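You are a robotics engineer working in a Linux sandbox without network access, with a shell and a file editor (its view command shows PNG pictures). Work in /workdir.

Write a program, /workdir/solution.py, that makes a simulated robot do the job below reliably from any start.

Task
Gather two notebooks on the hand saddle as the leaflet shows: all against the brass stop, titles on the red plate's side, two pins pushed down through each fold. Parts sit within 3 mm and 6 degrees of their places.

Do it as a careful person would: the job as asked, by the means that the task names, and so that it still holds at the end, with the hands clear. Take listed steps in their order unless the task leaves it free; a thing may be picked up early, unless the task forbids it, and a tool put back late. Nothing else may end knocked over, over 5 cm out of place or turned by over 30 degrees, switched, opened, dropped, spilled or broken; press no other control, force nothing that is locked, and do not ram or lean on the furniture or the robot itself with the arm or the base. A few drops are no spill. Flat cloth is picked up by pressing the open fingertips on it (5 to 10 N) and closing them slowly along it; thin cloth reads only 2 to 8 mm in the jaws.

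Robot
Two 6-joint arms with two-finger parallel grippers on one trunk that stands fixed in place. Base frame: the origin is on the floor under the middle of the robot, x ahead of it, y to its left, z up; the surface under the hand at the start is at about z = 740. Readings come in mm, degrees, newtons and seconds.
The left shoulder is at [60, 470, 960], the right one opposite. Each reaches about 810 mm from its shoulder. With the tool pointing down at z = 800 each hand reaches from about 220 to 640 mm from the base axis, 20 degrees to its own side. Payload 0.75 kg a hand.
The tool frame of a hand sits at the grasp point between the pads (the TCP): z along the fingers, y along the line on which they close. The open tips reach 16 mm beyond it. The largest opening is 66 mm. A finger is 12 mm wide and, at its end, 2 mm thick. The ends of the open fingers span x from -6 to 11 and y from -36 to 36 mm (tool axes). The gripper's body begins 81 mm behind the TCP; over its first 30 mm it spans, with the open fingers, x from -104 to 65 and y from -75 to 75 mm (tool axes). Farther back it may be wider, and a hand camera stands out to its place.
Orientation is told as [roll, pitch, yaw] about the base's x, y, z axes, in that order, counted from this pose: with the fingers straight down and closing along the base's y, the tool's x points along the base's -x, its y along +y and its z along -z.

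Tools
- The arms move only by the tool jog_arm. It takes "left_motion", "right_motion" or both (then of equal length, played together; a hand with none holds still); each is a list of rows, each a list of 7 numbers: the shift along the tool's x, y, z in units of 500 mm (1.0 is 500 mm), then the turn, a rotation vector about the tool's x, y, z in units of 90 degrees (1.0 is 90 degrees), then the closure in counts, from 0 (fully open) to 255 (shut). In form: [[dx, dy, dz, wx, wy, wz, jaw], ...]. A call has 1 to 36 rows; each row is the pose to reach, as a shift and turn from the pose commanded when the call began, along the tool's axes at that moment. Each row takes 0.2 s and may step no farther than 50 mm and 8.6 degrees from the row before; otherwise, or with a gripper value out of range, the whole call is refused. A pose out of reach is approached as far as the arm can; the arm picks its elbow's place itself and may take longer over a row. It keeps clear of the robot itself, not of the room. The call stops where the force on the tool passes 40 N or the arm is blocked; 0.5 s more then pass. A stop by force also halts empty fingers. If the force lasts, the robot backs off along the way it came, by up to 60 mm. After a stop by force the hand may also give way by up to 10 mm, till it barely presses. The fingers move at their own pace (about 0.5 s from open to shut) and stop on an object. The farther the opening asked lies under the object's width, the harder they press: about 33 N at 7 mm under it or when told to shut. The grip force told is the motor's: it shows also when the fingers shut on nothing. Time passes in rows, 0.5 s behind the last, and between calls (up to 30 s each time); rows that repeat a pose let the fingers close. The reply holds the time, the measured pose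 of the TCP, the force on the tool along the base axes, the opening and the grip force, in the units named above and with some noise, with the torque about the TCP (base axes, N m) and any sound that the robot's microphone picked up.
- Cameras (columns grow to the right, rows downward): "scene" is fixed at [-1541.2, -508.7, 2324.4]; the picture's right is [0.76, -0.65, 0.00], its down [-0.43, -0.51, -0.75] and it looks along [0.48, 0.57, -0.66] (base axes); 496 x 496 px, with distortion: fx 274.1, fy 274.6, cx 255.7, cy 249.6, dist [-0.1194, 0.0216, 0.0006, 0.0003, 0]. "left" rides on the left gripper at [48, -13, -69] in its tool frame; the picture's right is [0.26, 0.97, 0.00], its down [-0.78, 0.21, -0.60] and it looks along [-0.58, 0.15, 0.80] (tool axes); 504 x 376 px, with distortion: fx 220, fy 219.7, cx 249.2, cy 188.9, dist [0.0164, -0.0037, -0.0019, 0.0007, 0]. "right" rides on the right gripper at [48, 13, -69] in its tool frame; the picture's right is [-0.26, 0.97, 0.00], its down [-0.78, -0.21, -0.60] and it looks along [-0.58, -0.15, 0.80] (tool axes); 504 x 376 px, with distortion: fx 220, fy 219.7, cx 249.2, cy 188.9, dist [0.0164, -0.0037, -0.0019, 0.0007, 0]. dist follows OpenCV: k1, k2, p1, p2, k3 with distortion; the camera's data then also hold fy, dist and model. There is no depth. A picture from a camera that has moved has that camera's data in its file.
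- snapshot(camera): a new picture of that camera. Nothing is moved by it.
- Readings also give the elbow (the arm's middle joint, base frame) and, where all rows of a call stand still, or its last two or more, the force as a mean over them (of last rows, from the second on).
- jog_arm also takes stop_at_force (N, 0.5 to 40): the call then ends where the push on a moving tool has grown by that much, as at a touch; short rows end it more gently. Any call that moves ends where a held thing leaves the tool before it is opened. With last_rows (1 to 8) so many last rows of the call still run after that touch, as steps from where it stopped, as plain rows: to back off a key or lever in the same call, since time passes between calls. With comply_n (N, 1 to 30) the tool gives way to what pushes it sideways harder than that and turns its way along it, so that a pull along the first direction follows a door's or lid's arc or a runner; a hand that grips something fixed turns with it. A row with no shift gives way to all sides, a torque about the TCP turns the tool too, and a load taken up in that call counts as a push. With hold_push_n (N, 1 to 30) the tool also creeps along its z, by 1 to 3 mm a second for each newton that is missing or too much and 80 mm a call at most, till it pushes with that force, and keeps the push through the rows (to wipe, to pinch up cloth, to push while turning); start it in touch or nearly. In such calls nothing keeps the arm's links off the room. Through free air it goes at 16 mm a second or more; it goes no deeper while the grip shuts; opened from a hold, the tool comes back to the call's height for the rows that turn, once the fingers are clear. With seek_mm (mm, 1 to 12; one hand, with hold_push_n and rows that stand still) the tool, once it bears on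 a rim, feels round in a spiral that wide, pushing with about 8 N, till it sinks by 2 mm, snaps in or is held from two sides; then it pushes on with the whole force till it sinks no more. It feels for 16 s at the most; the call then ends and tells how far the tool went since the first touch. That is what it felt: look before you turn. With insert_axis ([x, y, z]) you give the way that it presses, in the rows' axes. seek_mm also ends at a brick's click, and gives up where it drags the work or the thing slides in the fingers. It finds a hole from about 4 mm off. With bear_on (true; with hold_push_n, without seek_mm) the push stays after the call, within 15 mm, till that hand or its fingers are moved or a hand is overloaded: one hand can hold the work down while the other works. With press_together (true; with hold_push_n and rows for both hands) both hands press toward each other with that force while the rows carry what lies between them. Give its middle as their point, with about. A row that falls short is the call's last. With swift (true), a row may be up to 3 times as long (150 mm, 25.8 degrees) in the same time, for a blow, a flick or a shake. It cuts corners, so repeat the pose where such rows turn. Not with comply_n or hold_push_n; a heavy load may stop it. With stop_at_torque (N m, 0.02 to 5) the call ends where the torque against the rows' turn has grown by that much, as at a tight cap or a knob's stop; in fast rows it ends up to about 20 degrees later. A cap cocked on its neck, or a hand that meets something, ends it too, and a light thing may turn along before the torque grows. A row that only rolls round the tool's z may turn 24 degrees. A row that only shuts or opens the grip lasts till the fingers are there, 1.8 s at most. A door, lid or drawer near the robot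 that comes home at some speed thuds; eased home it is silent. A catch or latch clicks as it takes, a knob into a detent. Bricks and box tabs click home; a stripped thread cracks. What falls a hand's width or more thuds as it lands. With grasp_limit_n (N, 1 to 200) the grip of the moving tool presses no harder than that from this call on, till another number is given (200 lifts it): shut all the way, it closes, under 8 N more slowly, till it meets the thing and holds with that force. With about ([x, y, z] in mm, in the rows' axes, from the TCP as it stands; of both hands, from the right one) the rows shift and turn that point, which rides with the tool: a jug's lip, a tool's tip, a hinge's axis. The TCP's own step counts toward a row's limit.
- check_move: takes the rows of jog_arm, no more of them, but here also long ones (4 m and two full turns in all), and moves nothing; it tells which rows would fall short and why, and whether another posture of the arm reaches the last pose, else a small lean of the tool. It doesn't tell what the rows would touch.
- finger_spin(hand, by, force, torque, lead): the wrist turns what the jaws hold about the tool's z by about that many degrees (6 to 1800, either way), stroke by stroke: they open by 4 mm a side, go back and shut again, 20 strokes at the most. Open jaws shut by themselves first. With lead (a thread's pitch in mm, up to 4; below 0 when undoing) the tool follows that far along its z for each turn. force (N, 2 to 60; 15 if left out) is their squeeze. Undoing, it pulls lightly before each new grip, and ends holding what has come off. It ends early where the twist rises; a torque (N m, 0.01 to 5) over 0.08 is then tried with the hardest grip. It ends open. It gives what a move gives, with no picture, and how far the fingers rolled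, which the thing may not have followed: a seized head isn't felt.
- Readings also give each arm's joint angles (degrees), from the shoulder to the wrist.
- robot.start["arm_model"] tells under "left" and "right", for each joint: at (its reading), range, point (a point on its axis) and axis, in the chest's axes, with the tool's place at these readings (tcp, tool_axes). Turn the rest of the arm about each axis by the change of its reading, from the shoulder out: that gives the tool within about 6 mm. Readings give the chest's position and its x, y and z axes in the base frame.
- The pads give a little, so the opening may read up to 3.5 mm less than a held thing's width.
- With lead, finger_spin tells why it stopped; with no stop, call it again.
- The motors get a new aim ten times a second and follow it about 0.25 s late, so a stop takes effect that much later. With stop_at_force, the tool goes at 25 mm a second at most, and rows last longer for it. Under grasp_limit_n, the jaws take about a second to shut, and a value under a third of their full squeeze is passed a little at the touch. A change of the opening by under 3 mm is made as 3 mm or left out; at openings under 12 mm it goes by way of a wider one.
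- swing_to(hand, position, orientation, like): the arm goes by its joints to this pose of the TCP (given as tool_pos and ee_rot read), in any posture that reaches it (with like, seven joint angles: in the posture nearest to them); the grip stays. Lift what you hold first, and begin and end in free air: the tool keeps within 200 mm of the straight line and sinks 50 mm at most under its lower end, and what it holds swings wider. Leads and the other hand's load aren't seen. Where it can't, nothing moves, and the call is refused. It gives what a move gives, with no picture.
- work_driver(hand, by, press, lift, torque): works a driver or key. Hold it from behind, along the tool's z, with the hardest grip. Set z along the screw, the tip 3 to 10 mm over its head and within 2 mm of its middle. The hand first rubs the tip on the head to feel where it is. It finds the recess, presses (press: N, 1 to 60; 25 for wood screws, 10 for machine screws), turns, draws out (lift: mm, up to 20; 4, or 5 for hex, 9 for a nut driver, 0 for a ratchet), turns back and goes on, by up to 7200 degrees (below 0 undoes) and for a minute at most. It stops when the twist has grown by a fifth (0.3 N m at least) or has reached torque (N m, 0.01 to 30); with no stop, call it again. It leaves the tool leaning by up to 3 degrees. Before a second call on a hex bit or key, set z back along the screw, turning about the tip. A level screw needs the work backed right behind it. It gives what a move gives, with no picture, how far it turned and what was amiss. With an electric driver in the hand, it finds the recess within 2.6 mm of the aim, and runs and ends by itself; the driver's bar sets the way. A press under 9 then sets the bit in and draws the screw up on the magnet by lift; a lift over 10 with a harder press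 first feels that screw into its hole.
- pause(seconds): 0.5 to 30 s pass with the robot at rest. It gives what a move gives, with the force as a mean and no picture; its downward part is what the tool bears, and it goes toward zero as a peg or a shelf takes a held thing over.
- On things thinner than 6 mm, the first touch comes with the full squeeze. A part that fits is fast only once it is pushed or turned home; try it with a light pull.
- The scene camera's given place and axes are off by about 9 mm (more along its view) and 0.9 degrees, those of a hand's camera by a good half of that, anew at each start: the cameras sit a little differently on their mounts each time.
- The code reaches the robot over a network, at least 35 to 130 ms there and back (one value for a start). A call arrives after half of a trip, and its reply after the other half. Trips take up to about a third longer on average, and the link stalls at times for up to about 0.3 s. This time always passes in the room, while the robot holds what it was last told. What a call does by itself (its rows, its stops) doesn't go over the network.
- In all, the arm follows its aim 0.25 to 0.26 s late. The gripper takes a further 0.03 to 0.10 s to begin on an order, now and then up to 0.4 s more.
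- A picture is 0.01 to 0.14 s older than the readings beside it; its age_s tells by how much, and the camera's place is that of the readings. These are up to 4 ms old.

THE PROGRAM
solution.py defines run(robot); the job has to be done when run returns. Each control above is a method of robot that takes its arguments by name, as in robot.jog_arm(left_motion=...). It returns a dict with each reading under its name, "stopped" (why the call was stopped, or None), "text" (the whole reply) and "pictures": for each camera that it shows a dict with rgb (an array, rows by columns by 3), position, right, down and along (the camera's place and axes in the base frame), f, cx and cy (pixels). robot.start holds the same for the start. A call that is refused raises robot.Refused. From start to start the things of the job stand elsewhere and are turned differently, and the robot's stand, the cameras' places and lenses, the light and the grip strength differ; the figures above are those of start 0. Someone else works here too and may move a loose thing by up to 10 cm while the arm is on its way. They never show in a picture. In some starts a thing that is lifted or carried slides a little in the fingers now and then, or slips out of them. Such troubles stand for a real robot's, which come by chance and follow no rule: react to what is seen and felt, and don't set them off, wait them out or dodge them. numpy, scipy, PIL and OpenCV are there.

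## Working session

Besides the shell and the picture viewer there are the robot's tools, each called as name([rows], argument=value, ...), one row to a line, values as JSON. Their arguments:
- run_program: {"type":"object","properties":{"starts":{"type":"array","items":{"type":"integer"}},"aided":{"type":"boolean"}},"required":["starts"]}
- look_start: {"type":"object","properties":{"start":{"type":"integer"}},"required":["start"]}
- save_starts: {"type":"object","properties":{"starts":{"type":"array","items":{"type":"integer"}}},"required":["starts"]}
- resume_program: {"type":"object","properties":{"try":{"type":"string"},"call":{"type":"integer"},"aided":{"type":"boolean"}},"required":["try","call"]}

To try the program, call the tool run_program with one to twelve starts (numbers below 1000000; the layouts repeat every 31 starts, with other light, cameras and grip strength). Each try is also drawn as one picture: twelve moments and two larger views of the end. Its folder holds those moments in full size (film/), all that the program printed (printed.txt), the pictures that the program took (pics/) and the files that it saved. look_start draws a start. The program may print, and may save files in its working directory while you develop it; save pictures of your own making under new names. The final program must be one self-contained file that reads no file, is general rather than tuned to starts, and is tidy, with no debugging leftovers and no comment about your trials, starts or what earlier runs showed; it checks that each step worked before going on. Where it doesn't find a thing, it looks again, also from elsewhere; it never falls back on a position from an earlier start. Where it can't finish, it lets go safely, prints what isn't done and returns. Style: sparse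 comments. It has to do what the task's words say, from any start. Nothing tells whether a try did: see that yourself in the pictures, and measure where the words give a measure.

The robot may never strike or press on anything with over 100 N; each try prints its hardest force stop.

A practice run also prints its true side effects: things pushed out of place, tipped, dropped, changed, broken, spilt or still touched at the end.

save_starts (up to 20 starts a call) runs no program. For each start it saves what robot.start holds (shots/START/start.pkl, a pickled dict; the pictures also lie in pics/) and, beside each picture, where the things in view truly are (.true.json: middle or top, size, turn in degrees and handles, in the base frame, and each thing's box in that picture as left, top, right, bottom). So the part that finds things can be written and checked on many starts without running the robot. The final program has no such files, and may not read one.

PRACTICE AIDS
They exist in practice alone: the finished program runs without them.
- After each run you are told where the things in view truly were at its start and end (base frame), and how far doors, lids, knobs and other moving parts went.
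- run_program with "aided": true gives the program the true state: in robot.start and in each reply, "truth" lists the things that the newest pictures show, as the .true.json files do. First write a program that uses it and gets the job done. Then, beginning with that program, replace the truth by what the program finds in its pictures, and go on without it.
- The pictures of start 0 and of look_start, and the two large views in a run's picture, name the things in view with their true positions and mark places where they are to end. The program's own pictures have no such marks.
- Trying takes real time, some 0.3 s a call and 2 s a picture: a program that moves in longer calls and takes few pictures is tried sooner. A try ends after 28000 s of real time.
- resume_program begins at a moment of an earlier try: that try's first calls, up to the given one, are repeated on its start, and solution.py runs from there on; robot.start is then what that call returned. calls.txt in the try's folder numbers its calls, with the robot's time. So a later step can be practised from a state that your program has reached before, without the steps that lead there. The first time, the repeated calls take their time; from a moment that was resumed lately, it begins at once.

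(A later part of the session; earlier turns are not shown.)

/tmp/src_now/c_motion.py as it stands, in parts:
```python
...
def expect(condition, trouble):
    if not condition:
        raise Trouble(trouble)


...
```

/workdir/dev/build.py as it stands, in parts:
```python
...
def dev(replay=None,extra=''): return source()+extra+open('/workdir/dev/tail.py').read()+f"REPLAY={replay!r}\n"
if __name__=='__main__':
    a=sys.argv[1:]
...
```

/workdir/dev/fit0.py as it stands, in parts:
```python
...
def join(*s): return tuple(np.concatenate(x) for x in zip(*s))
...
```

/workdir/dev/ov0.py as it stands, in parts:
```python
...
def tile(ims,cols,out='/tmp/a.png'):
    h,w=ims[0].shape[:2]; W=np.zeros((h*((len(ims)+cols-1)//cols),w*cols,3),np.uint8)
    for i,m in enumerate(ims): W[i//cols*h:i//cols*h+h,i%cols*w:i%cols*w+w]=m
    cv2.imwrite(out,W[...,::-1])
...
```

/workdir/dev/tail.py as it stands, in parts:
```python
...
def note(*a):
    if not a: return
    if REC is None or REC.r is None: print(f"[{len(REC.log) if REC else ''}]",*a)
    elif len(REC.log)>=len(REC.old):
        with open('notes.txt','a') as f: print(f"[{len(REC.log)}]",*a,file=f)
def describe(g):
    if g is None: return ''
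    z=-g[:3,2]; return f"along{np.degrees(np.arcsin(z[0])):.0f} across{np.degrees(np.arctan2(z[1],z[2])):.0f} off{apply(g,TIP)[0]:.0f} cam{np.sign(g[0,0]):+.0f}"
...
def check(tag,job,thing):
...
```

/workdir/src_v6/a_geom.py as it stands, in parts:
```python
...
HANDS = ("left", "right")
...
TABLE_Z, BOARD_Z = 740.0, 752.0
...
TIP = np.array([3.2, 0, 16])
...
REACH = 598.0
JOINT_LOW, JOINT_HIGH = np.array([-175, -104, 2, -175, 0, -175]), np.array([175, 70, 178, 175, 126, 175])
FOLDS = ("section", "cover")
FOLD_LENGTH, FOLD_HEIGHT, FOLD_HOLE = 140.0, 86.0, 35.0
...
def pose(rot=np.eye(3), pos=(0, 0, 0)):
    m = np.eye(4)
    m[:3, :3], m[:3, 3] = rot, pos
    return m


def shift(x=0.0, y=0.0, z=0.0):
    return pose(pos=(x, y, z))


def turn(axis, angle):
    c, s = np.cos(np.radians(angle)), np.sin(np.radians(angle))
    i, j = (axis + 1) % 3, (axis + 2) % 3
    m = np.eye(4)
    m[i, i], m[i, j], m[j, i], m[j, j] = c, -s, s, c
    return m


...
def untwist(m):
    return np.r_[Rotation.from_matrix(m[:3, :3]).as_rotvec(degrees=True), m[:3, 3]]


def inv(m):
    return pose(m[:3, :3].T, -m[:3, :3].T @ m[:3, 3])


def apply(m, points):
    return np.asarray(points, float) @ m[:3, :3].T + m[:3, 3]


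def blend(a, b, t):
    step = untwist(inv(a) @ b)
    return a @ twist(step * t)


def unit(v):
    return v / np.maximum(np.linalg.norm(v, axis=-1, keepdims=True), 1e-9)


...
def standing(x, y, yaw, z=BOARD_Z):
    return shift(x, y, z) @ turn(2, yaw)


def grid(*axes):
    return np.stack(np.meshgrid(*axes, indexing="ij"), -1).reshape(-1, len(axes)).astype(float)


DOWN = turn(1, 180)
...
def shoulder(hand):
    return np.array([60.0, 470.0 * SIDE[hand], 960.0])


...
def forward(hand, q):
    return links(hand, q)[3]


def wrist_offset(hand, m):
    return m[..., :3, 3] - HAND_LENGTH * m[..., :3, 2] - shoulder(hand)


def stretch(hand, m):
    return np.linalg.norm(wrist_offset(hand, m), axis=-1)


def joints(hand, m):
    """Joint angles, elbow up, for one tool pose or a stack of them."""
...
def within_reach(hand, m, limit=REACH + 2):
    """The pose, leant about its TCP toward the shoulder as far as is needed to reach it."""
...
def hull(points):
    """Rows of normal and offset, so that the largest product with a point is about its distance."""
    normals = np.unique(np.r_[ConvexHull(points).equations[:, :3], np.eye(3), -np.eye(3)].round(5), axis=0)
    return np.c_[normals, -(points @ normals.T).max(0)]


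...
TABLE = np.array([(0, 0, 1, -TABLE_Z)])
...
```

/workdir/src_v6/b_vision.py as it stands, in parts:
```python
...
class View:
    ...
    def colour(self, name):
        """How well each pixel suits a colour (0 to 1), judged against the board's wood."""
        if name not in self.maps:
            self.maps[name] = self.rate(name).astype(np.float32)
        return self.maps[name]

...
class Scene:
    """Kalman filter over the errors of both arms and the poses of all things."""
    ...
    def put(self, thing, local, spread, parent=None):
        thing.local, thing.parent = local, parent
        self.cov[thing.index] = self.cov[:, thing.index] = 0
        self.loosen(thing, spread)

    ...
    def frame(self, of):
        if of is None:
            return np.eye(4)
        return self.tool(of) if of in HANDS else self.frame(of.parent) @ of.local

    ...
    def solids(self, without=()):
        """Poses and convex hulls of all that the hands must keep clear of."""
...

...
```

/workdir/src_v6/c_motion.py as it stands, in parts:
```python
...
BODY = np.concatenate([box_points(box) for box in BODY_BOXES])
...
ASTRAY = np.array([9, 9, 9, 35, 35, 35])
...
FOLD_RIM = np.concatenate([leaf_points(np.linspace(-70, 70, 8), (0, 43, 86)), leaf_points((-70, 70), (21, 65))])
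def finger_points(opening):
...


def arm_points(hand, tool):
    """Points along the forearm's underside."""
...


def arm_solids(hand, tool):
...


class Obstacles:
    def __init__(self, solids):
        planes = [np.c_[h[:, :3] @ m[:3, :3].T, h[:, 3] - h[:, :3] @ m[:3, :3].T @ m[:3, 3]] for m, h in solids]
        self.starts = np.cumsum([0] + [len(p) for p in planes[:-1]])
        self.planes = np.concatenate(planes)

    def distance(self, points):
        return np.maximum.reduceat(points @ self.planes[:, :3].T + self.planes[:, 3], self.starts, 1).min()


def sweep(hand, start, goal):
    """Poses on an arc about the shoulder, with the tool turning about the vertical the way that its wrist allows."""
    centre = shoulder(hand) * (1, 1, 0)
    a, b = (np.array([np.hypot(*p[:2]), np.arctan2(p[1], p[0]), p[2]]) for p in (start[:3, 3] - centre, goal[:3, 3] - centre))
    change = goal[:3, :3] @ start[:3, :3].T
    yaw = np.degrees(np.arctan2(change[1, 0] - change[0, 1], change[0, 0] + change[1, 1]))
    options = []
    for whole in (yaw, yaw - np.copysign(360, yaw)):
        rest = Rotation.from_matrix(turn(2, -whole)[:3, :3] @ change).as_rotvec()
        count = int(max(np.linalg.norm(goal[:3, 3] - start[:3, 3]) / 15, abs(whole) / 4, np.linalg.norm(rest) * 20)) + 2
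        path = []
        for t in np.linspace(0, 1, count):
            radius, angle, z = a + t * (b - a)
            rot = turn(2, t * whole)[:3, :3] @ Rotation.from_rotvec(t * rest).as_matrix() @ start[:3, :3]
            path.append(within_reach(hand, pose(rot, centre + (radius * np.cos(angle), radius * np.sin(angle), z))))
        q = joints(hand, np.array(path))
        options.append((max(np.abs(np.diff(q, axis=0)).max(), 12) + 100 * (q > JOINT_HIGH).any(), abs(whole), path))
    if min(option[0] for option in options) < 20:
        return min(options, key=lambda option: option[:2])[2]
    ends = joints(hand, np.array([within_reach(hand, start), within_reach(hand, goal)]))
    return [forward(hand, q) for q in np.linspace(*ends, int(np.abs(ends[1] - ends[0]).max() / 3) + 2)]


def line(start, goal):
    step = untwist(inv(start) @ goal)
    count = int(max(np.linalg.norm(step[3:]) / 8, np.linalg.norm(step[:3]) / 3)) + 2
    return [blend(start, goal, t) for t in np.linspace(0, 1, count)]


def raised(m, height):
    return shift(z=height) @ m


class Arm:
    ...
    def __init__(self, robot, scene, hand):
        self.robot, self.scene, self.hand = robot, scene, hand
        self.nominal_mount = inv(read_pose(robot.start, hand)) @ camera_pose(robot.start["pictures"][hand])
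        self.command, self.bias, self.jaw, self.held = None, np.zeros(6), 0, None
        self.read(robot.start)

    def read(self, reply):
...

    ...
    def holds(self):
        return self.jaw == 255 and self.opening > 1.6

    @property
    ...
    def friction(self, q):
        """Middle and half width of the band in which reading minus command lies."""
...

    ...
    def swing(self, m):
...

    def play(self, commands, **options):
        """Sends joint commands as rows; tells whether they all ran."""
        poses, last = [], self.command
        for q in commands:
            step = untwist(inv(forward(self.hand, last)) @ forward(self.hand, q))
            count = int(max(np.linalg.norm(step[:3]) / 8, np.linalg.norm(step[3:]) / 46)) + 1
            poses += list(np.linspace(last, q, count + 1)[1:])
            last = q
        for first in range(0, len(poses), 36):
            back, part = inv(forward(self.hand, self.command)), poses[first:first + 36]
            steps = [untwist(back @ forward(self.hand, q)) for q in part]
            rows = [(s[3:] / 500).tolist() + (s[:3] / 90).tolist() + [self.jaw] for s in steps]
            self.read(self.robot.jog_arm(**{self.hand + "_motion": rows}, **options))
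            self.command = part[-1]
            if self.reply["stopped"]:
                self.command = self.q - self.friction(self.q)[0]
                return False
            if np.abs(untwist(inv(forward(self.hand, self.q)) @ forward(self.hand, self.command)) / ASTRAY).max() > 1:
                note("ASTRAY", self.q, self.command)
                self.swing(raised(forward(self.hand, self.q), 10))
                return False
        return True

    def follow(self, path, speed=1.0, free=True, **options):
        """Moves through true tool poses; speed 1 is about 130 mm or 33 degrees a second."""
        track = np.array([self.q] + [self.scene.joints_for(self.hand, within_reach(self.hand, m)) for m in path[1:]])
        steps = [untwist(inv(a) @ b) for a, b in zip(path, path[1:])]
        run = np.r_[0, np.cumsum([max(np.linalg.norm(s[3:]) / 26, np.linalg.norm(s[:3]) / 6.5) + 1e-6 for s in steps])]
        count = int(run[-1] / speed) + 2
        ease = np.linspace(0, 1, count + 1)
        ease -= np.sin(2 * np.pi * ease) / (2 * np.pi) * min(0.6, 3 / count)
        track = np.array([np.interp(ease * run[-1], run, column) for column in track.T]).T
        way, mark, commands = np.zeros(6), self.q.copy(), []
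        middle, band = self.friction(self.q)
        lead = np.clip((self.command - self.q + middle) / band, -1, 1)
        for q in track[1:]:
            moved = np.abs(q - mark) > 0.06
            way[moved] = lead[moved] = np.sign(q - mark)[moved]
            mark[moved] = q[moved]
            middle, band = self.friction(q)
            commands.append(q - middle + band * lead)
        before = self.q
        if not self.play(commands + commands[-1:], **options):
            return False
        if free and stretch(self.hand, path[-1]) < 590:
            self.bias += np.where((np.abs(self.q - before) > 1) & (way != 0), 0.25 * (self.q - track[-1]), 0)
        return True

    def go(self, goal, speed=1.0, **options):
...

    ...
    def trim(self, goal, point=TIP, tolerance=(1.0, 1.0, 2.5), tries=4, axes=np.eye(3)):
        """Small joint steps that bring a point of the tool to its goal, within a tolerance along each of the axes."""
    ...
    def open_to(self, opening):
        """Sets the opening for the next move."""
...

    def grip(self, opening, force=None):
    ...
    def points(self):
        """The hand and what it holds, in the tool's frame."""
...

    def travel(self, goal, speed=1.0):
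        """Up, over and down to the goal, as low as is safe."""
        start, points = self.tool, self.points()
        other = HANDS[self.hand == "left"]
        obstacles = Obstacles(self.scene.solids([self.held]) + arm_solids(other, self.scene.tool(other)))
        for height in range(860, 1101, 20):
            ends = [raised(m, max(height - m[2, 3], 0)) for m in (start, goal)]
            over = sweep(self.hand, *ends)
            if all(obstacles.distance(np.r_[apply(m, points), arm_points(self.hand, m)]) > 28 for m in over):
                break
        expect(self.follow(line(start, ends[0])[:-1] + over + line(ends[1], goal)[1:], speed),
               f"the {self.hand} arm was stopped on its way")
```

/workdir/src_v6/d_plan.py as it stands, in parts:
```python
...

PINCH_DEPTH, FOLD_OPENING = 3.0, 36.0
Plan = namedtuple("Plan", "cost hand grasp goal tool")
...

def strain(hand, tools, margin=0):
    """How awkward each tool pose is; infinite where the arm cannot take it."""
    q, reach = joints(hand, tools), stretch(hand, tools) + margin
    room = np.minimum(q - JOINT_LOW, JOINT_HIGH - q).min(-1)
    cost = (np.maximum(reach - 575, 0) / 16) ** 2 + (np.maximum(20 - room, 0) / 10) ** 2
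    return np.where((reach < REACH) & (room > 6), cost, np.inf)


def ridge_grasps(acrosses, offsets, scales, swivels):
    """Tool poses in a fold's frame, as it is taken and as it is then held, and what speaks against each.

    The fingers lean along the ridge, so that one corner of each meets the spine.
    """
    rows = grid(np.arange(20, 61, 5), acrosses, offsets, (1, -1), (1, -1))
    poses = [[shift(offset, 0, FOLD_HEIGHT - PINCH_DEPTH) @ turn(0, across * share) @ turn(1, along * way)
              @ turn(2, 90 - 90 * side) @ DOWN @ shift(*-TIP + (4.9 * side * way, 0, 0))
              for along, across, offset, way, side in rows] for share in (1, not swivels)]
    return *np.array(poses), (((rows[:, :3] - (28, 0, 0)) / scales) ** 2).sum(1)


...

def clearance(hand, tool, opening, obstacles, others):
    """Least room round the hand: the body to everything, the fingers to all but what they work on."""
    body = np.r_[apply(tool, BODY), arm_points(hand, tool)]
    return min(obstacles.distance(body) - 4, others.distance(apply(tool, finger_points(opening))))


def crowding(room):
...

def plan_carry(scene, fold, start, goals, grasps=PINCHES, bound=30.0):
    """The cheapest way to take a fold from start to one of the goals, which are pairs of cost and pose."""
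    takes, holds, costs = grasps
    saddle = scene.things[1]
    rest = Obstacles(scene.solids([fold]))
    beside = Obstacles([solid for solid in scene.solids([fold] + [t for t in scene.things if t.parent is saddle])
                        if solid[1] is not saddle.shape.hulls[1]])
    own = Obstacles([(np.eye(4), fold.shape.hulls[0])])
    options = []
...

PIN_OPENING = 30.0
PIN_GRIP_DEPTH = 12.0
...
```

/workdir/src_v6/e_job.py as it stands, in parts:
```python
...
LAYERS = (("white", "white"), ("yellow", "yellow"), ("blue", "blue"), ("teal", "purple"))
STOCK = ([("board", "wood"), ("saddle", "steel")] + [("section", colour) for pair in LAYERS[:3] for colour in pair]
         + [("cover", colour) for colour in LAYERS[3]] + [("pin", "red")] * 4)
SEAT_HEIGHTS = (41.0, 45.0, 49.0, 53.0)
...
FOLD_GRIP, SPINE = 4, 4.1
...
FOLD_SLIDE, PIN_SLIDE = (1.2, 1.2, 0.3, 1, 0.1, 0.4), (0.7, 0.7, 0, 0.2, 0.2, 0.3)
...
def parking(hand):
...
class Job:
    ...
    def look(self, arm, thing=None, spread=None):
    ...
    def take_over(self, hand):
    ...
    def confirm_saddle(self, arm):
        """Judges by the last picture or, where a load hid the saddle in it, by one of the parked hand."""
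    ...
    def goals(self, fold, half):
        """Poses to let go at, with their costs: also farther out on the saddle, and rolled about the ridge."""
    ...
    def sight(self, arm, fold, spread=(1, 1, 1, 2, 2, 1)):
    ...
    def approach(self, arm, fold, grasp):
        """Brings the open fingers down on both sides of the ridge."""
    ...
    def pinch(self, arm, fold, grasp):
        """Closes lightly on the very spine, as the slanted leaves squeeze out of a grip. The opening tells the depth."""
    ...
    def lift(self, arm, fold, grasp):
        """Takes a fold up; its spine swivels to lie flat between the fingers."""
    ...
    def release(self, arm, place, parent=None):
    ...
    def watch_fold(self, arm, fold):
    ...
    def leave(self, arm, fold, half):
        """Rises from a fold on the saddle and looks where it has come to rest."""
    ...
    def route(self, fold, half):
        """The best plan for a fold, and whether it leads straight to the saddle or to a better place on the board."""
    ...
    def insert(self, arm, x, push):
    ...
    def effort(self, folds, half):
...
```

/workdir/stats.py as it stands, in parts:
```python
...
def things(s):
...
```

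```bash
cd /workdir; cat > /tmp/ed.py <<'E'
import re
def sub(path, a, b, count=1):
    s=open(path).read()
    assert a in s, (path, a[:60])
    open(path,'w').write(s.replace(a,b,count))
def cut(path, a, z, b):
    s=open(path).read(); i=s.index(a); j=s.index(z,i) if z else len(s)
    open(path,'w').write(s[:i]+b+s[j:])
E
cp /tmp/ed.py dev/ed.py
cat > /tmp/x.py <<'E'
import sys; sys.path.insert(0,'dev')
from ed import *
M='src/c_motion.py'
cut(M,'class Obstacles:','def line(start, goal):','''class Obstacles:
    def __init__(self, solids):
        planes = [np.c_[h[:, :3] @ m[:3, :3].T, h[:, 3] - h[:, :3] @ m[:3, :3].T @ m[:3, 3]] for m, h in solids]
        self.starts = np.cumsum([0] + [len(p) for p in planes[:-1]])
        self.planes = np.concatenate(planes)

    def each(self, points):
        return np.maximum.reduceat(points @ self.planes[:, :3].T + self.planes[:, 3], self.starts, 1)

    def distance(self, points):
        """Least distance to any of the solids; those far from the points' middle are passed over."""
        middle = points.mean(0)
        rough = self.each(middle[None])[0]
        near = np.flatnonzero(rough < rough.min() + np.linalg.norm(points - middle, axis=1).max())
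        ends = np.r_[self.starts[1:], len(self.planes)]
        return min((self.planes[a:b, :3] @ points.T + self.planes[a:b, 3:]).max(0).min()
                   for a, b in zip(self.starts[near], ends[near]))


def drawn_in(hand, path):
    """The poses, shifted toward the shoulder as far as the arm's reach and its wrist demand."""
    path = np.array(path)
    for _ in range(60):
        far = (stretch(hand, path) > REACH + 2.5) | (joints(hand, path)[:, 4] > JOINT_HIGH[4] - 3)
        far[[0, -1]] = False
        if not far.any():
            break
        path[far, :3, 3] -= 3 * unit(wrist_offset(hand, path[far]) * (1, 1, 0))
    return path


def arc(hand, start, goal, bulge, long_way):
    """Poses on a bowed arc about the shoulder, with the tool turning about the vertical."""
    centre = shoulder(hand) * (1, 1, 0)
    a, b = (np.array([np.hypot(*p[:2]), np.arctan2(p[1], p[0]), p[2]]) for p in (start[:3, 3] - centre, goal[:3, 3] - centre))
    change = goal[:3, :3] @ start[:3, :3].T
    yaw = np.degrees(np.arctan2(change[1, 0] - change[0, 1], change[0, 0] + change[1, 1]))
    yaw -= np.copysign(360, yaw) * long_way
    rest = Rotation.from_matrix(turn(2, -yaw)[:3, :3] @ change).as_rotvec()
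    length = np.linalg.norm(goal[:3, 3] - start[:3, 3]) + 2 * abs(bulge)
    t = np.linspace(0, 1, int(max(length / 15, abs(yaw) / 5, np.linalg.norm(rest) * 15)) + 2)[:, None]
    radius, angle, z = (a + t * (b - a) + np.sin(np.pi * t) * (bulge, 0, 0)).T
    path = np.tile(np.eye(4), (len(t), 1, 1))
    path[:, :3, :3] = (Rotation.from_euler("z", t * yaw, degrees=True) * Rotation.from_rotvec(t * rest)).as_matrix() @ start[:3, :3]
    path[:, :3, 3] = centre + np.c_[radius * np.cos(angle), radius * np.sin(angle), z]
    return list(path)


def by_joints(hand, start, goal):
    ends = joints(hand, drawn_in(hand, [start, start, goal, goal])[1:3])
    return [forward(hand, q) for q in np.linspace(*ends, int(np.abs(ends[1] - ends[0]).max() / 3) + 2)]


def passage(hand, start, goal, points, obstacles):
    """Poses that lead up, over and down to the goal, as low and as straight as is safe."""
    def room(m):
        return obstacles.distance(np.r_[apply(m, points), arm_points(hand, m)])

    goal = within_reach(hand, goal)
    least, lowest = np.minimum([room(start) - 2, room(goal) - 2], 8), max(min(start[2, 3], goal[2, 3]), 820)
    ways = [(rise / 40 + extra, lowest + rise, shape) for rise in np.arange(0, max(1101 - lowest, 1), 20)
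            for extra, shape in ((0, (0, 0)), (1, (-50, 0)), (1.5, (45, 0)), (2, (-110, 0)), (3, (0, 1)), (4, (-70, 1)), (12, None))]
    best = (np.inf, None)
    for cost, height, shape in sorted(ways, key=lambda way: way[0]):
        if cost >= best[0]:
            break
        ends = [raised(m, max(height - m[2, 3], 0)) for m in (start, goal)]
        over = arc(hand, *ends, *shape) if shape else by_joints(hand, *ends)
        legs = line(start, ends[0])[:-1], over, line(ends[1], goal)[1:]
        path = drawn_in(hand, sum(legs, []))
        q = joints(hand, path)
        cost += 40 * (np.abs(np.diff(q, axis=0)).max() > 25 or ((q < JOINT_LOW) | (q > JOINT_HIGH))[1:-1].any())
        wanted = np.repeat((least[0], 22, least[1]), [len(leg) for leg in legs])
        for k in np.argsort(np.arange(len(path)) % 5, kind="stable"):
            if cost < best[0]:
                cost += (max(wanted[k] - room(path[k]), 0) / 9) ** 2
        best = min(best, (cost, path), key=lambda way: way[0])
    note("passage", round(best[0], 1), best[1][:, 2, 3].max().round(), len(best[1])) if best[0] > 6 else 0
    return list(best[1])


''')
cut(M,'    def travel(self, goal, speed=1.0):',None,'''    def travel(self, goal, speed=1.0):
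        other = HANDS[self.hand == "left"]
        obstacles = Obstacles(self.scene.solids([self.held]) + arm_solids(other, self.scene.tool(other)))
        expect(self.follow(passage(self.hand, self.tool, goal, self.points(), obstacles), speed),
               f"the {self.hand} arm was stopped on its way")
''')
sub(M,'''        self.command, self.bias, self.jaw, self.held = None, np.zeros(6), 0, None
''','''        self.command, self.bias, self.jaw, self.held, self.width = None, np.zeros(6), 0, None, 0.0
''')
sub(M,'''        return self.jaw == 255 and self.opening > 1.6
''','''        return self.jaw == 255 and self.opening >= self.width / 2 - 0.3
''')
cut(M,'        poses, last = [], self.command\n','    def follow(','''        poses = [forward(self.hand, self.command)]
        for m in (forward(self.hand, q) for q in commands):
            last, step = poses[-1], untwist(inv(poses[-1]) @ m)
            count = int(max(np.linalg.norm(step[:3]) / 8, np.linalg.norm(step[3:]) / 46)) + 1
            poses += [blend(last, m, (k + 1) / count) for k in range(count)]
        for first in range(0, len(poses) - 1, 36):
            part = poses[first:first + 37]
            steps = [untwist(inv(part[0]) @ m) for m in part[1:]]
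            rows = [(s[3:] / 500).tolist() + (s[:3] / 90).tolist() + [self.jaw] for s in steps]
            self.read(self.robot.jog_arm(**{self.hand + "_motion": rows}, **options))
            stopped = self.reply["stopped"] or ""
            astray = np.abs(untwist(inv(forward(self.hand, self.q)) @ part[-1]) / ASTRAY).max() > 1
            if stopped or astray:
                self.command = self.q - self.friction(self.q)[0]
                self.width = np.inf if "left the tool" in stopped else self.width
                if not stopped:
                    note("ASTRAY", self.q, commands[-1])
                    self.swing(raised(forward(self.hand, self.q), 10))
                return False
        self.command = commands[-1]
        return True

''')
P='src/d_plan.py'
cut(P,'PINCH_DEPTH, FOLD_OPENING','def strain','''PINCH_DEPTH, FOLD_OPENING, LEAF_OPENING = 3.0, 36.0, 12.0
HOVER = 108.0
Grasps = namedtuple("Grasps", "takes holds costs opening risk")
Plan = namedtuple("Plan", "cost hand grasps grasp goal tool")
NO_PLAN = Plan(np.inf, None, None, None, None, None)


''')
cut(P,'def ridge_grasps','def clearance','''def ridge_grasps(acrosses, offsets, scales, carried):
    """Tool poses in a fold's frame, as it is taken and as it is then held, and what speaks against each.

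    The fingers lean along the ridge, so that one corner of each meets the spine.
    """
    rows = grid(np.arange(20, 61, 5), acrosses, offsets, (1, -1), (1, -1))
    poses = [[shift(offset, 0, FOLD_HEIGHT - PINCH_DEPTH) @ turn(0, across * share) @ turn(1, along * way)
              @ turn(2, 90 - 90 * side) @ DOWN @ shift(*-TIP + (4.9 * side * way, 0, 0))
              for along, across, offset, way, side in rows] for share in (1, not carried)]
    costs = (((rows[:, :3] - (28, 0, 0)) / scales) ** 2).sum(1) + 2 * carried
    return Grasps(*np.array(poses), costs, FOLD_OPENING, 1.2 * carried)


def leaf_grasps():
    """Grasps on both faces of one leaf, at an end of the fold; one finger reaches under the leaf."""
    takes, costs, fingers = [], [], finger_points(LEAF_OPENING, 25)
    for end, leaf, side, lean, depth, overlap in grid((1, -1), (1, -1), (1, -1), (25, 32, 40, 50, 60, 70), (40, 50, 60, 70), (5, 9)):
        ridge = shift(z=FOLD_HEIGHT - 1.5)
        take = (ridge @ turn(0, 20 * leaf) @ shift(end * (FOLD_LENGTH / 2 - overlap), 0, -depth) @ turn(1, end * lean)
                @ turn(2, 90 - 90 * side * end) @ DOWN @ shift(*-TIP - (4.9 * side, 0, 0)))
        beyond = Obstacles([(ridge @ turn(0, -20 * leaf), hull(grid((-70, 70), (-0.6, 0.6), (-90, 1.5))))])
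        if beyond.distance(apply(take, fingers)) > 2.5:
            takes.append(take)
            costs.append(((lean - 42) / 24) ** 2 + ((depth - 58) / 25) ** 2 + (9 - overlap) / 3 + (1 - side) / 2)
    return Grasps(np.array(takes), np.array(takes), np.array(costs), LEAF_OPENING, 0.3)


LEAVES = leaf_grasps()
PINCHES = ridge_grasps(np.arange(-12, 13, 4), (-5, 0, 5), (22, 5, 3), True)
DRAGS = ridge_grasps(np.arange(-16, 17, 4), (-60, -48, -20, 0, 20, 48, 60), (22, 6, 40), False)


def backed(plan, distance):
    """The plan's grasp, drawn back along the way by which the fingers come."""
    return plan.grasp @ shift(z=-distance) if plan.grasps is LEAVES else raised(plan.grasp, distance)


''')
cut(P,'def plan_carry','PIN_OPENING = ','''def cheapest(plans):
    return min(plans, key=lambda plan: plan.cost, default=NO_PLAN)


def toil(hand, grasps, starts, goals):
    """The cost of carrying a fold between these tool poses."""
    turned = np.abs(joints(hand, goals) - joints(hand, starts)).max(-1)
    return grasps.risk * (np.linalg.norm((goals - starts)[..., :3, 3], axis=-1) / 110 + turned / 110)


def plan_carry(scene, fold, start, goals, grasps, bound=30.0):
    """The cheapest way to take a fold from start to one of the goals, which are pairs of cost and pose."""
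    saddle = scene.things[1]
    rest = beside = Obstacles(scene.solids([fold]))
    if grasps is not LEAVES:
        beside = Obstacles([solid for solid in scene.solids([fold] + [t for t in scene.things if t.parent is saddle])
                            if solid[1] is not saddle.shape.hulls[1]])
    own = Obstacles([(np.eye(4), fold.shape.hulls[0])])
    options = []
    for hand in HANDS:
        pick = grasps.costs + strain(hand, start @ grasps.takes)
        usable = np.flatnonzero(pick < bound)
        for extra, goal in goals if len(usable) else ():
            tools = goal @ grasps.holds[usable]
            cost = pick[usable] + extra + strain(hand, tools) + toil(hand, grasps, start @ grasps.takes[usable], tools)
            if goal[2, 3] > BOARD_Z + 20:
                stop = apply(inv(goal), scene.frame(saddle)[:3, 3])[0]
                cost += 4 * grasps.risk * np.minimum(strain(hand, raised(tools, HOVER)) / 6, 1)
                cost += (np.where(grasps.takes[usable, 0, 3] * stop > 0, np.inf, 0) if grasps is LEAVES
                         else 1.2 * (grasps.holds[usable, 0, 0] * stop < 0))
            options += [(c, hand, k, goal) for c, k in zip(cost, usable) if c < bound]

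    @functools.cache
    def pick_cost(hand, k):
        return (crowding(own.distance(apply(grasps.takes[k], BODY)) + 2)
                + crowding(clearance(hand, start @ grasps.takes[k], grasps.opening, rest, beside)))

    best = NO_PLAN._replace(cost=bound)
    for cost, hand, k, goal in sorted(options, key=lambda option: option[0])[:2500]:
        if cost >= best.cost:
            break
        cost += pick_cost(hand, k)
        if cost < best.cost:
            cost += crowding(clearance(hand, goal @ grasps.holds[k], grasps.opening, rest, beside))
            best = cheapest([best, Plan(cost, hand, grasps, grasps.takes[k], goal, goal @ grasps.holds[k])])
    return best if best.hand else NO_PLAN


def plan_any(scene, fold, start, goals, bound=30.0):
    """As plan_carry, with the better kind of grasp; goals holds the goals for leaf and for spine grasps."""
    leaf = plan_carry(scene, fold, start, goals[0], LEAVES, bound)
    return cheapest([leaf, plan_carry(scene, fold, start, goals[1], PINCHES, min(bound, leaf.cost))])


def plan_relay(scene, fold, goals, bound):
    """As plan_any, but to a free place on the board from which the fold can reach a goal."""
    start, board = scene.frame(fold), scene.frame(scene.things[0])
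    rest = Obstacles([solid for solid in scene.solids([fold, scene.things[0]]) if solid[1] is not TABLE])
    places = np.array([board @ standing(*row, 0) for row in grid(np.arange(-330, 331, 30), np.arange(-120, 121, 10), np.arange(0, 180, 22.5))
                       if (np.abs(apply(standing(*row), FOLD_RIM)[:, :2]) < (412, 152)).all()])
    rooms = np.array([rest.distance(apply(place, FOLD_RIM)) for place in places])
    places, rooms = np.concatenate([places[rooms > 7], places[rooms > 7] @ turn(2, 180)]), np.tile(rooms[rooms > 7], 2)

    def guess(poses, bound):
        """Rough cost between each place and the nearest of the poses, with grasps that are free at these."""
        costs = np.full(len(places), np.inf)
        for grasps, options in zip((LEAVES, PINCHES), poses):
            spots = [rest.distance(apply(place, grid([end], (-20, 20), (45, 85)))) for end in (-100, 100) for place in places]
            tight = (np.maximum(22 - np.reshape(spots, (2, -1)), 0) / 9) ** 2 * (grasps is LEAVES)
            for hand in HANDS:
                for cost, k, tool in free_grasps(scene, fold, hand, options, grasps, bound):
                    tools = places @ grasps.takes[k]
                    costs = np.minimum(costs, cost + strain(hand, tools) + toil(hand, grasps, tool, tools) + tight[int(grasps.takes[k, 0, 3] > 0)])
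        return costs

    guesses = guess([[(0, start)]] * 2, bound) + guess(goals, bound) + (np.maximum(30 - rooms, 0) / 14) ** 2
    best = NO_PLAN._replace(cost=bound)
    for _ in range(16 * (len(places) > 0)):
        place = places[guesses.argmin()]
        if guesses.min() >= best.cost:
            break
        guesses[(np.linalg.norm((places - place)[:, :3, 3], axis=1) < 25) & (places[:, :3, 0] @ place[:3, 0] > 0.97)] = np.inf
        first = plan_any(scene, fold, start, [[(0, place)]] * 2, best.cost)
        if first.hand:
            best = cheapest([best, first._replace(cost=first.cost + plan_any(scene, fold, place, goals, best.cost - first.cost).cost)])
    return best if best.hand else NO_PLAN


''')
E
echo
```

```text
(no output)
```

```bash
cd /workdir; python3 - <<'E'
s=open('/tmp/x.py').read()
i=s.index("cut(P,'def plan_carry'")
s=s[:i]+r'''cut(P,'def plan_carry','PIN_OPENING = ',"""def cheapest(plans):
    return min(plans, key=lambda plan: plan.cost, default=NO_PLAN)


def toil(hand, grasps, starts, goals):
    \"\"\"The cost of carrying a fold between these tool poses.\"\"\"
    turned = np.abs(joints(hand, goals) - joints(hand, starts)).max(-1)
    return grasps.risk * (np.linalg.norm((goals - starts)[..., :3, 3], axis=-1) + turned) / 110


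class Planner:
    \"\"\"Chooses hand and grasp for carrying one fold. A goal is a pair of a cost and the fold's pose.\"\"\"

    def __init__(self, scene, fold):
        saddle = scene.things[1]
        self.scene, self.fold, self.stop = scene, fold, scene.frame(saddle)[:3, 3]
        self.all, self.own = Obstacles(scene.solids([fold])), Obstacles([(np.eye(4), fold.shape.hulls[0])])
        self.beside = Obstacles([solid for solid in scene.solids([fold] + [t for t in scene.things if t.parent is saddle])
                                 if solid[1] is not saddle.shape.hulls[1]])

    def crowding(self, hand, grasps, place, grasp):
        room = clearance(hand, place @ grasp, grasps.opening, self.all, self.all if grasps is LEAVES else self.beside)
        return crowding(room) + crowding(self.own.distance(apply(grasp, BODY)) + 2)

    def strain(self, hand, grasps, place):
        \"\"\"The cost of each grasp at a place. On the saddle a leaf can be held only at its outer end.\"\"\"
        cost = strain(hand, place @ grasps.holds)
        if place[2, 3] < BOARD_Z + 20:
            return cost
        stop = apply(inv(place), self.stop)[0]
        cost += grasps.risk * np.minimum(strain(hand, raised(place, HOVER) @ grasps.holds), 4)
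        if grasps is LEAVES:
            return np.where(grasps.holds[:, 0, 3] * stop > 0, np.inf, cost)
        return cost + 1.2 * (grasps.holds[:, 0, 0] * stop < 0)

    def carry(self, start, goals, grasps, bound):
        options = []
        for hand in HANDS:
            takes = start @ grasps.takes
            pick = grasps.costs + strain(hand, takes)
            for extra, goal in goals if pick.min() < bound else ():
                costs = pick + extra + self.strain(hand, grasps, goal) + toil(hand, grasps, takes, goal @ grasps.holds)
                options += [(costs[k], hand, k, goal) for k in np.flatnonzero(costs < bound)]
        best, picks = NO_PLAN._replace(cost=bound), {}
        for cost, hand, k, goal in sorted(options, key=lambda option: option[0])[:2500]:
            if cost >= best.cost:
                break
            if (hand, k) not in picks:
                picks[hand, k] = self.crowding(hand, grasps, start, grasps.takes[k])
            if cost + picks[hand, k] < best.cost:
                cost += picks[hand, k] + self.crowding(hand, grasps, goal, grasps.holds[k])
                best = cheapest([best, Plan(cost, hand, grasps, grasps.takes[k], goal, goal @ grasps.holds[k])])
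        return best if best.hand else NO_PLAN

    def direct(self, start, goals, bound=WORST):
        \"\"\"The better of a leaf grasp and a spine grasp, each with its own list of goals.\"\"\"
        leaf = self.carry(start, goals[0], LEAVES, bound)
        return cheapest([leaf, self.carry(start, goals[1], PINCHES, min(bound, leaf.cost))])

    def guess(self, places, goals):
        \"\"\"Rough costs of carrying between each of the places and the goals.\"\"\"
        guesses = np.full(len(places), np.inf)
        ends = [[self.beside.distance(apply(place, grid([end], (-12, 12), (60, 90)))) for place in places] for end in (-105, 105)]
        tight = (np.maximum(22 - np.array(ends), 0) / 9) ** 2
        for (grasps, options), hand in itertools.product(zip((LEAVES, PINCHES), goals), HANDS):
            table = np.array([extra + grasps.costs + self.strain(hand, grasps, goal) for extra, goal in options])
            for k in np.argsort(table.min(0))[:160]:
                goal = options[table[:, k].argmin()][1]
                cost = table[:, k].min()
                cost += self.crowding(hand, grasps, goal, grasps.holds[k]) if cost < WORST else 0
                if cost < WORST:
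                    tools = places @ grasps.holds[k]
                    cost += strain(hand, tools) + toil(hand, grasps, goal @ grasps.holds[k], tools)
                    guesses = np.minimum(guesses, cost + tight[int(grasps.holds[k, 0, 3] > 0)] * (grasps is LEAVES))
        return guesses

    def relay(self, start, goals, bound=WORST):
        \"\"\"The way to a free place on the board from which the fold can reach a goal; the cost is that of both ways.\"\"\"
        board = self.scene.things[0]
        rest = Obstacles([solid for solid in self.scene.solids([self.fold, board]) if solid[1] is not TABLE])
        places = self.scene.frame(board) @ BOARD_PLACES
        rooms = np.array([rest.distance(apply(place, FOLD_RIM)) for place in places])
        places, rooms = np.concatenate([places[rooms > 7], places[rooms > 7] @ turn(2, 180)]), np.tile(rooms[rooms > 7], 2)
        guesses = self.guess(places, [[(0, start)]] * 2) + self.guess(places, goals) + (np.maximum(30 - rooms, 0) / 14) ** 2
        best = NO_PLAN._replace(cost=bound)
        for _ in range(16):
            if guesses.min(initial=np.inf) >= best.cost:
                break
            place = places[guesses.argmin()]
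            guesses[(np.linalg.norm((places - place)[:, :3, 3], axis=1) < 25) & (places[:, :3, 0] @ place[:3, 0] > 0.97)] = np.inf
            first = self.direct(start, [[(0, place)]] * 2, best.cost)
            if first.hand:
                best = cheapest([best, first._replace(cost=first.cost + self.direct(place, goals, best.cost - first.cost).cost)])
        return best if best.hand else NO_PLAN


""")
sub(P,'HOVER = 108.0\\n'.replace('\\n','\n'),"""HOVER, WORST = 108.0, 36.0
BOARD_PLACES = np.array([standing(*row, 0) for row in grid(np.arange(-330, 331, 30), np.arange(-120, 121, 10), np.arange(0, 180, 22.5))
                         if (np.abs(apply(standing(*row), FOLD_RIM)[:, :2]) < (412, 152)).all()])
""")
sub(M,"""def finger_points(opening):
""","""def finger_points(opening, count=9):
""")
sub(M,"np.linspace(0, 1, 9)]","np.linspace(0, 1, count)]")
sub('src/a_geom.py','import copy\n','import copy\nimport itertools\n')
J='src/e_job.py'
cut(J,'    def goals(self','    def sight(',"""    def goals(self, fold, half):
        \"\"\"Where to let go with a leaf grasp, whose finger needs the end to overhang, and with a spine grasp.\"\"\"
        ridge = self.scene.frame(self.saddle) @ shift(*self.seat(fold, half)[:3, 3]) @ shift(z=FOLD_HEIGHT)
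        return [[(extra + (roll / 6) ** 2, ridge @ shift(half * gap) @ turn(0, roll) @ turn(2, flip) @ shift(z=-FOLD_HEIGHT))
                 for gap, extra in gaps for roll in rolls for flip in ((0,) if fold.kind == "cover" else (0, 180))]
                for gaps, rolls in ((((32, 0), (48, 1.5)), [0]), (((3, 0), (24, 1), (42, 2)), range(-18, 19, 6)))]

""")
cut(J,'    def approach(','    def pinch(',"""    def approach(self, arm, fold, plan):
        \"\"\"Brings the open fingers to both sides of the ridge or of a leaf.\"\"\"
        arm.open_to(plan.grasps.opening)
        arm.travel(self.scene.frame(fold) @ backed(plan, 65))
        for distance, speed in ((27, 0.4), (0, 0.3)):
            self.sight(arm, fold)
            expect(arm.go(self.scene.frame(fold) @ backed(plan, distance), speed), f"the way to the {fold} is blocked")

""")
sub(J,"    def lift(self, arm, fold, grasp):\n","""    def lift_by_leaf(self, arm, fold, grasp):
        self.sight(arm, fold)
        arm.trim(self.scene.frame(fold) @ grasp, tolerance=(1.2, 1.2, 2.5))
        arm.grip(0, FULL_GRIP)
        note("leaf", arm.opening)
        self.take(arm, fold, arm.tool, apply(grasp, TIP), (1.5, 1, 1.5, 1, 0.5, 1))
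        arm.go(raised(arm.tool, 8), 0.15)

    def lift_by_spine(self, arm, fold, grasp):
""")
sub(J,"FOLD_GRIP, SPINE = 4, 4.1","FULL_GRIP, FOLD_GRIP, SPINE = 200, 4, 4.1")
sub(J,"arm.grip(0, 200)","arm.grip(0, FULL_GRIP)")
sub(J,"if arm.holds and arm.opening > SPINE - 1:","if arm.opening > SPINE - 1:")
sub(J,"""            if arm.holds:
                arm.go(closed""","""            if arm.opening > 1.6:
                arm.go(closed""")
sub(J,"        arm.held = thing\n","        arm.held, arm.width = thing, arm.opening\n")
sub(J,"""        arm.grip(PIN_OPENING if thing.kind == "pin" else FOLD_OPENING)
""","""        arm.grip(PIN_OPENING if thing.kind == "pin" else self.plan.grasps.opening)
""")
sub(J,"self.rounds, self.levels, self.pin_lean = 0, dict.fromkeys(HANDS, 0.0), None","self.rounds, self.levels, self.plan, self.pin_lean = 0, dict.fromkeys(HANDS, 0.0), NO_PLAN, None")
cut(J,'        arm.travel(tool(max(wide, 22), 108)','    def leave(',"""        arm.travel(tool(max(wide, 22), HOVER))
        self.watch_fold(arm, fold)
        self.confirm_saddle(arm)
        arm.go(tool(max(wide, 14), 62), 0.5)
        self.watch_fold(arm, fold)
        steps = ((wide, 22), (wide, 7 if plan.grasps is LEAVES else 1)) if wide > 10 else ((5, 22), (-1, 14), (-1.5, 1))
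        for gap, height in steps:
            if arm.holds and height < 22:
                self.look(arm, fold, FOLD_SLIDE)
                check("held", self, fold)
            if arm.holds:
                arm.go(tool(gap, height), 0.25, free=False)
        self.release(arm, shift(half * np.clip(self.gap(fold, half), 0.5, 60)) @ self.seat(fold, half), self.saddle)
        self.leave(arm, fold, half)

    def draw_back(self, arm):
        \"\"\"The way out of the last grasp on a fold.\"\"\"
        out = arm.tool @ shift(z=-35 * (self.plan.grasps is LEAVES))
        return line(arm.tool, out) + line(out, raised(out, 50))[1:]

""")
sub(J,"""        above = raised(arm.tool, 50)
        inward = pose(pos=-half * 35 * self.scene.frame(self.saddle)[:3, 0]) @ above
        arm.follow(line(arm.tool, above) + line(above, inward)[1:], 0.6)
""","""        way = self.draw_back(arm)
        inward = pose(pos=-half * 35 * (self.plan.grasps is not LEAVES) * self.scene.frame(self.saddle)[:3, 0]) @ way[-1]
        arm.follow(way + line(way[-1], inward)[1:], 0.5)
""")
sub(J,"plan = plan_carry(scene, fold, scene.frame(fold), [(0, scene.frame(self.saddle) @ seat)], DRAGS)","plan = self.plan = Planner(scene, fold).carry(scene.frame(fold), [(0, scene.frame(self.saddle) @ seat)], DRAGS, WORST)")
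sub(J,"""        self.approach(arm, fold, plan.grasp)
        self.pinch(""","""        self.approach(arm, fold, plan)
        self.pinch(""")
sub(J,"""        arm.go(raised(place @ inv(thing.local), -1), 0.2, free=False)
        self.release(arm, place)
        arm.go(raised(arm.tool, 60), 0.6)
""","""        arm.go(raised(place @ inv(thing.local), 1), 0.2, free=False)
        self.release(arm, place)
        arm.follow(line(arm.tool, raised(arm.tool, 60)) if thing.kind == "pin" else self.draw_back(arm), 0.5)
""")
sub(J,"arm.travel(raised(place @ inv(thing.local), 30), 1.1)","arm.travel(raised(place @ inv(thing.local), 30))")
cut(J,'        goals = self.goals(fold, half)\n','        arm.go(raised(arm.tool, 40), 0.6)',"""        planner, start, goals = Planner(self.scene, fold), self.scene.frame(fold), self.goals(fold, half)
        direct = planner.direct(start, goals)
        relay = planner.relay(start, goals, min(direct.cost - 1.5, WORST)) if direct.cost > 5 else NO_PLAN
        return (relay, False) if relay.hand else (direct, True)

    def carry(self, fold, half):
        plan, direct = self.route(fold, half)
        note("plan", fold, half, plan.hand, round(plan.cost, 1), direct, "LEAF" if plan.grasps is LEAVES else "SPINE", describe(plan.grasp), plan.hand and untwist(inv(self.scene.frame(self.saddle)) @ plan.goal))
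        expect(plan.hand, f"the {fold} cannot be reached")
        arm, self.plan = self.take_over(plan.hand), plan
        self.approach(arm, fold, plan)
        (self.lift_by_leaf if plan.grasps is LEAVES else self.lift_by_spine)(arm, fold, plan.grasp)
""")
'''
open('/tmp/x.py','w').write(s)
E
python3 /tmp/x.py && cat > dev/t2.py <<'E'
# planner on true layouts
import sys,time; sys.path[:0]=['.','dev']
import build; exec(build.dev())
from stats import things as truth
def load(s):
    sc=Scene(STOCK); th=list(truth(s))
    for t in sc.things:
        x=[x for x in th if x['name'].endswith(t.kind) and (t.kind in('board','saddle') or t.colour in x['name'])]
        if not x: continue
        x=x[0]; th.remove(x)
        t.local=standing(*x['centre'][:2],x['yaw'],812 if t.kind=='pin' else 752)
        if t.kind=='pin': t.block=t.local
        if t.kind in FOLDS and x['tilt']>5:
            B=sc.things[0].local; c=shift(*x['centre'])@turn(2,x['yaw']); foot=grid((-70,70),(-32,32),[0])
            def err(m):
                p=apply(m,foot); on=(np.abs(apply(inv(B),p)[:,:2])<(420,160)).all(1); return np.abs(p[:,2]-np.where(on,752,740)).sum()
            t.local=min([c@turn(2,a)@turn(0,x['tilt'])@turn(2,-a)@shift(z=-43) for a in range(0,360,10)],key=err)
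    job=Job.__new__(Job); job.scene=sc; job.saddle=sc.things[1]; job.stacks={-1:[],1:[]}
    return sc,job
def note(*a): pass
def transit(sc,fold,p,direct):
    start=raised(sc.frame(fold)@p.grasp,48); goal=raised(p.tool,HOVER if direct else 30)
    pts=np.concatenate([BODY,finger_points(2),apply(inv(p.goal)@p.tool,[(0,0,0)])*0,apply(inv(p.tool)@p.goal,FOLD_RIM)])
    other=HANDS[p.hand=='left']; ob=Obstacles(sc.solids([fold])+arm_solids(other,parking(other)))
    path=np.array(passage(p.hand,start,goal,pts,ob)); F=path@inv(p.tool)@p.goal
    tilt=np.degrees(np.arccos(F[:,2,2].min())); h=F[:,2,3].max()-752; room=min(ob.distance(apply(m,pts)) for m in path)
    return (f"[t{tilt:.0f}]" if tilt>12 else '')+(f"[h{h:.0f}]" if h>190 else '')+(f"[r{room:.0f}]" if room<4 else '')+(f"[n{len(path)}]" if len(path)>75 else '')
if __name__=='__main__':
  for s in map(int,sys.argv[1:]) if sys.argv[1:] else range(31):
    t0=time.time(); sc,job=load(s); o=[]; S=sc.frame(job.saddle)
    for layer,colours in enumerate(LAYERS):
        lh=1 if S[1,0]>0 else -1
        for half in (lh,-lh)[::1 if layer%2 else -1]:
            folds=sorted([t for t in sc.things if t.colour==colours[half>0] and t.parent is None],key=lambda t:-t.local[1,3]*half*lh)
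            if len(folds)==2 and job.effort(folds,half)>20: folds=min(folds,folds[::-1],key=lambda order:job.effort(order,half))
            fold=folds[0]; txt=fold.colour[0]
            for _ in range(4):
                p,direct=job.route(fold,half)
                if not p.hand: txt+='FAIL'; break
                txt+=f"{p.hand[0].upper()}{'' if p.grasps is LEAVES else '*'}{p.cost:.0f}"+transit(sc,fold,p,direct)
                if direct:
                    m=inv(S)@p.goal; gap=abs(m[0,3])-74; roll=np.degrees(np.arcsin(m[1,2]))
                    if abs(roll)>1: txt+=f"(r{abs(roll):.0f})"
                    if gap>10:
                        seat=S@shift(half*74,0,SEAT_HEIGHTS[layer]); q=Planner(sc,fold).carry(S@shift(half*gap)@inv(S)@seat,[(0,seat)],DRAGS,WORST); txt+=f"s{q.cost:.0f}" if q.cost>4 else ''
                    break
                txt+=f">{np.linalg.norm((p.goal-fold.local)[:3,3]):.0f}>"; fold.local=p.goal
            sc.put(fold,shift(half*74,0,SEAT_HEIGHTS[layer]),np.ones(6),job.saddle); o.append(txt); job.stacks[half].append(fold)
    print(s,' '.join(o),f"{time.time()-t0:.0f}s",flush=True)
E
OMP_NUM_THREADS=1 timeout 500 python3 dev/t2.py 0 1 2 3
```

```text
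0 wR*5>60>R2 wL3 yL2 yR2 bR2 bL1 tL1 pR1 6s
1 wR*11(r12) wL3 yL*21 yR*13(r12) bR11>212>R*11(r12) bL1 pR5>161>L4 tR12>259>R*10(r12) 44s
2 wR2 wL3 yL2 yR*5>15>R3 bR2 bL1 tL*5 pR1 12s
3 wR*13 wL2 yL2 yR2 bR1 bL1 tL2>128>L1 pR1 8s/workdir/dev/t2.py:26: RuntimeWarning: invalid value encountered in arccos
  tilt=np.degrees(np.arccos(F[:,2,2].min())); h=F[:,2,3].max()-752; room=min(ob.distance(apply(m,pts)) for m in path)
```

```bash
cd /workdir; sed -i 's/np.arccos(F\[:,2,2\].min())/np.arccos(min(F[:,2,2].min(),1))/' dev/t2.py; cat > /tmp/y.py <<'E'
import sys; sys.argv=sys.argv[:1]; __name__='x'; exec(open('dev/t2.py').read())
def why(sc,fold,hand,place,g,op):
    names=[t.colour+t.kind for t in sc.things if t is not fold for h in t.shape.hulls]+['block']*4+['leaflet','table']
    ob=Obstacles(sc.solids([fold])); t=place@g
    a=ob.each(np.r_[apply(t,BODY),arm_points(hand,t)]).min(0)-4; b=ob.each(apply(t,finger_points(op))).min(0)
    return f"body {a.min():.0f} {names[a.argmin()]} fing {b.min():.0f} {names[b.argmin()]}"
for s,col,half,hand in ((1,'blue',-1,'right'),(1,'white',-1,'right'),(3,'white',1,'right')):
    sc,job=load(s); fold=min([t for t in sc.things if t.colour==col],key=lambda t:t.local[1,3]); P=Planner(sc,fold)
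    for nm,places in (('goal',[g for e,g in job.goals(fold,half)[0]]),('pick',[fold.local])):
        R=[(LEAVES.costs[k]+c,P.crowding(hand,LEAVES,g,LEAVES.takes[k]),k,i) for i,g in enumerate(places) for k,c in enumerate(P.strain(hand,LEAVES,g)) if np.isfinite(c)]
        print(s,col,nm,len(R))
        for r in sorted(R,key=lambda r:r[0]+min(r[1],50))[:3]: print('  ',np.array(r),describe(LEAVES.takes[r[2]]),why(sc,fold,hand,places[r[3]],LEAVES.takes[r[2]],12))
print(len(LEAVES.takes))
E
OMP_NUM_THREADS=1 python3 /tmp/y.py
```

```text
1 blue goal 168
   [  0.2   inf 203.0   2.0] along-40 across20 off-65 cam+1 body -2 leaflet fing 9 leaflet
   [0.2 inf 8.0 3.0] along40 across-20 off65 cam-1 body -2 leaflet fing 9 leaflet
   [  0.2   inf 205.0   2.0] along-40 across20 off-65 cam+1 body -5 leaflet fing 6 leaflet
1 blue pick 204
   [ 0.0  0.0 10.0  0.0] along40 across-20 off65 cam-1 body 25 purplecover fing 18 purplecover
   [0.1 0.0 8.0 0.0] along40 across-20 off65 cam-1 body 29 purplecover fing 21 purplecover
   [0.2 0.0 3.0 0.0] along32 across-20 off65 cam-1 body 27 purplecover fing 18 purplecover
1 white goal 168
   [  0.2   inf 203.0   2.0] along-40 across20 off-65 cam+1 body -2 leaflet fing 9 leaflet
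   [0.2 inf 8.0 3.0] along40 across-20 off65 cam-1 body -2 leaflet fing 9 leaflet
   [  0.2   inf 205.0   2.0] along-40 across20 off-65 cam+1 body -5 leaflet fing 6 leaflet
1 white pick 130
   [  0.1   0.0 203.0   0.0] along-40 across20 off-65 cam+1 body 33 table fing 20 woodboard
   [  0.4   0.0 138.0   0.0] along-40 across-20 off-65 cam+1 body 27 woodboard fing 24 woodboard
   [  0.4   0.1 140.0   0.0] along-40 across-20 off-65 cam+1 body 18 woodboard fing 16 woodboard
3 white goal 520
   [ 0.2  0.0 68.0  2.0] along32 across20 off65 cam-1 body 17 purplecover fing 20 purplecover
   [  0.2   0.0 133.0   3.0] along-32 across-20 off-65 cam+1 body 17 purplecover fing 20 purplecover
   [ 0.2  0.7 68.0  0.0] along32 across20 off65 cam-1 body 17 purplecover fing 12 steelsaddle
3 white pick 23
   [ 0.6  inf 68.0  0.0] along32 across20 off65 cam-1 body -28 steelsaddle fing 11 woodboard
   [ 0.9  inf 73.0  0.0] along40 across20 off65 cam-1 body -32 steelsaddle fing 20 woodboard
   [ 1.0  inf 70.0  0.0] along32 across20 off65 cam-1 body -31 steelsaddle fing 1 woodboard
260
```

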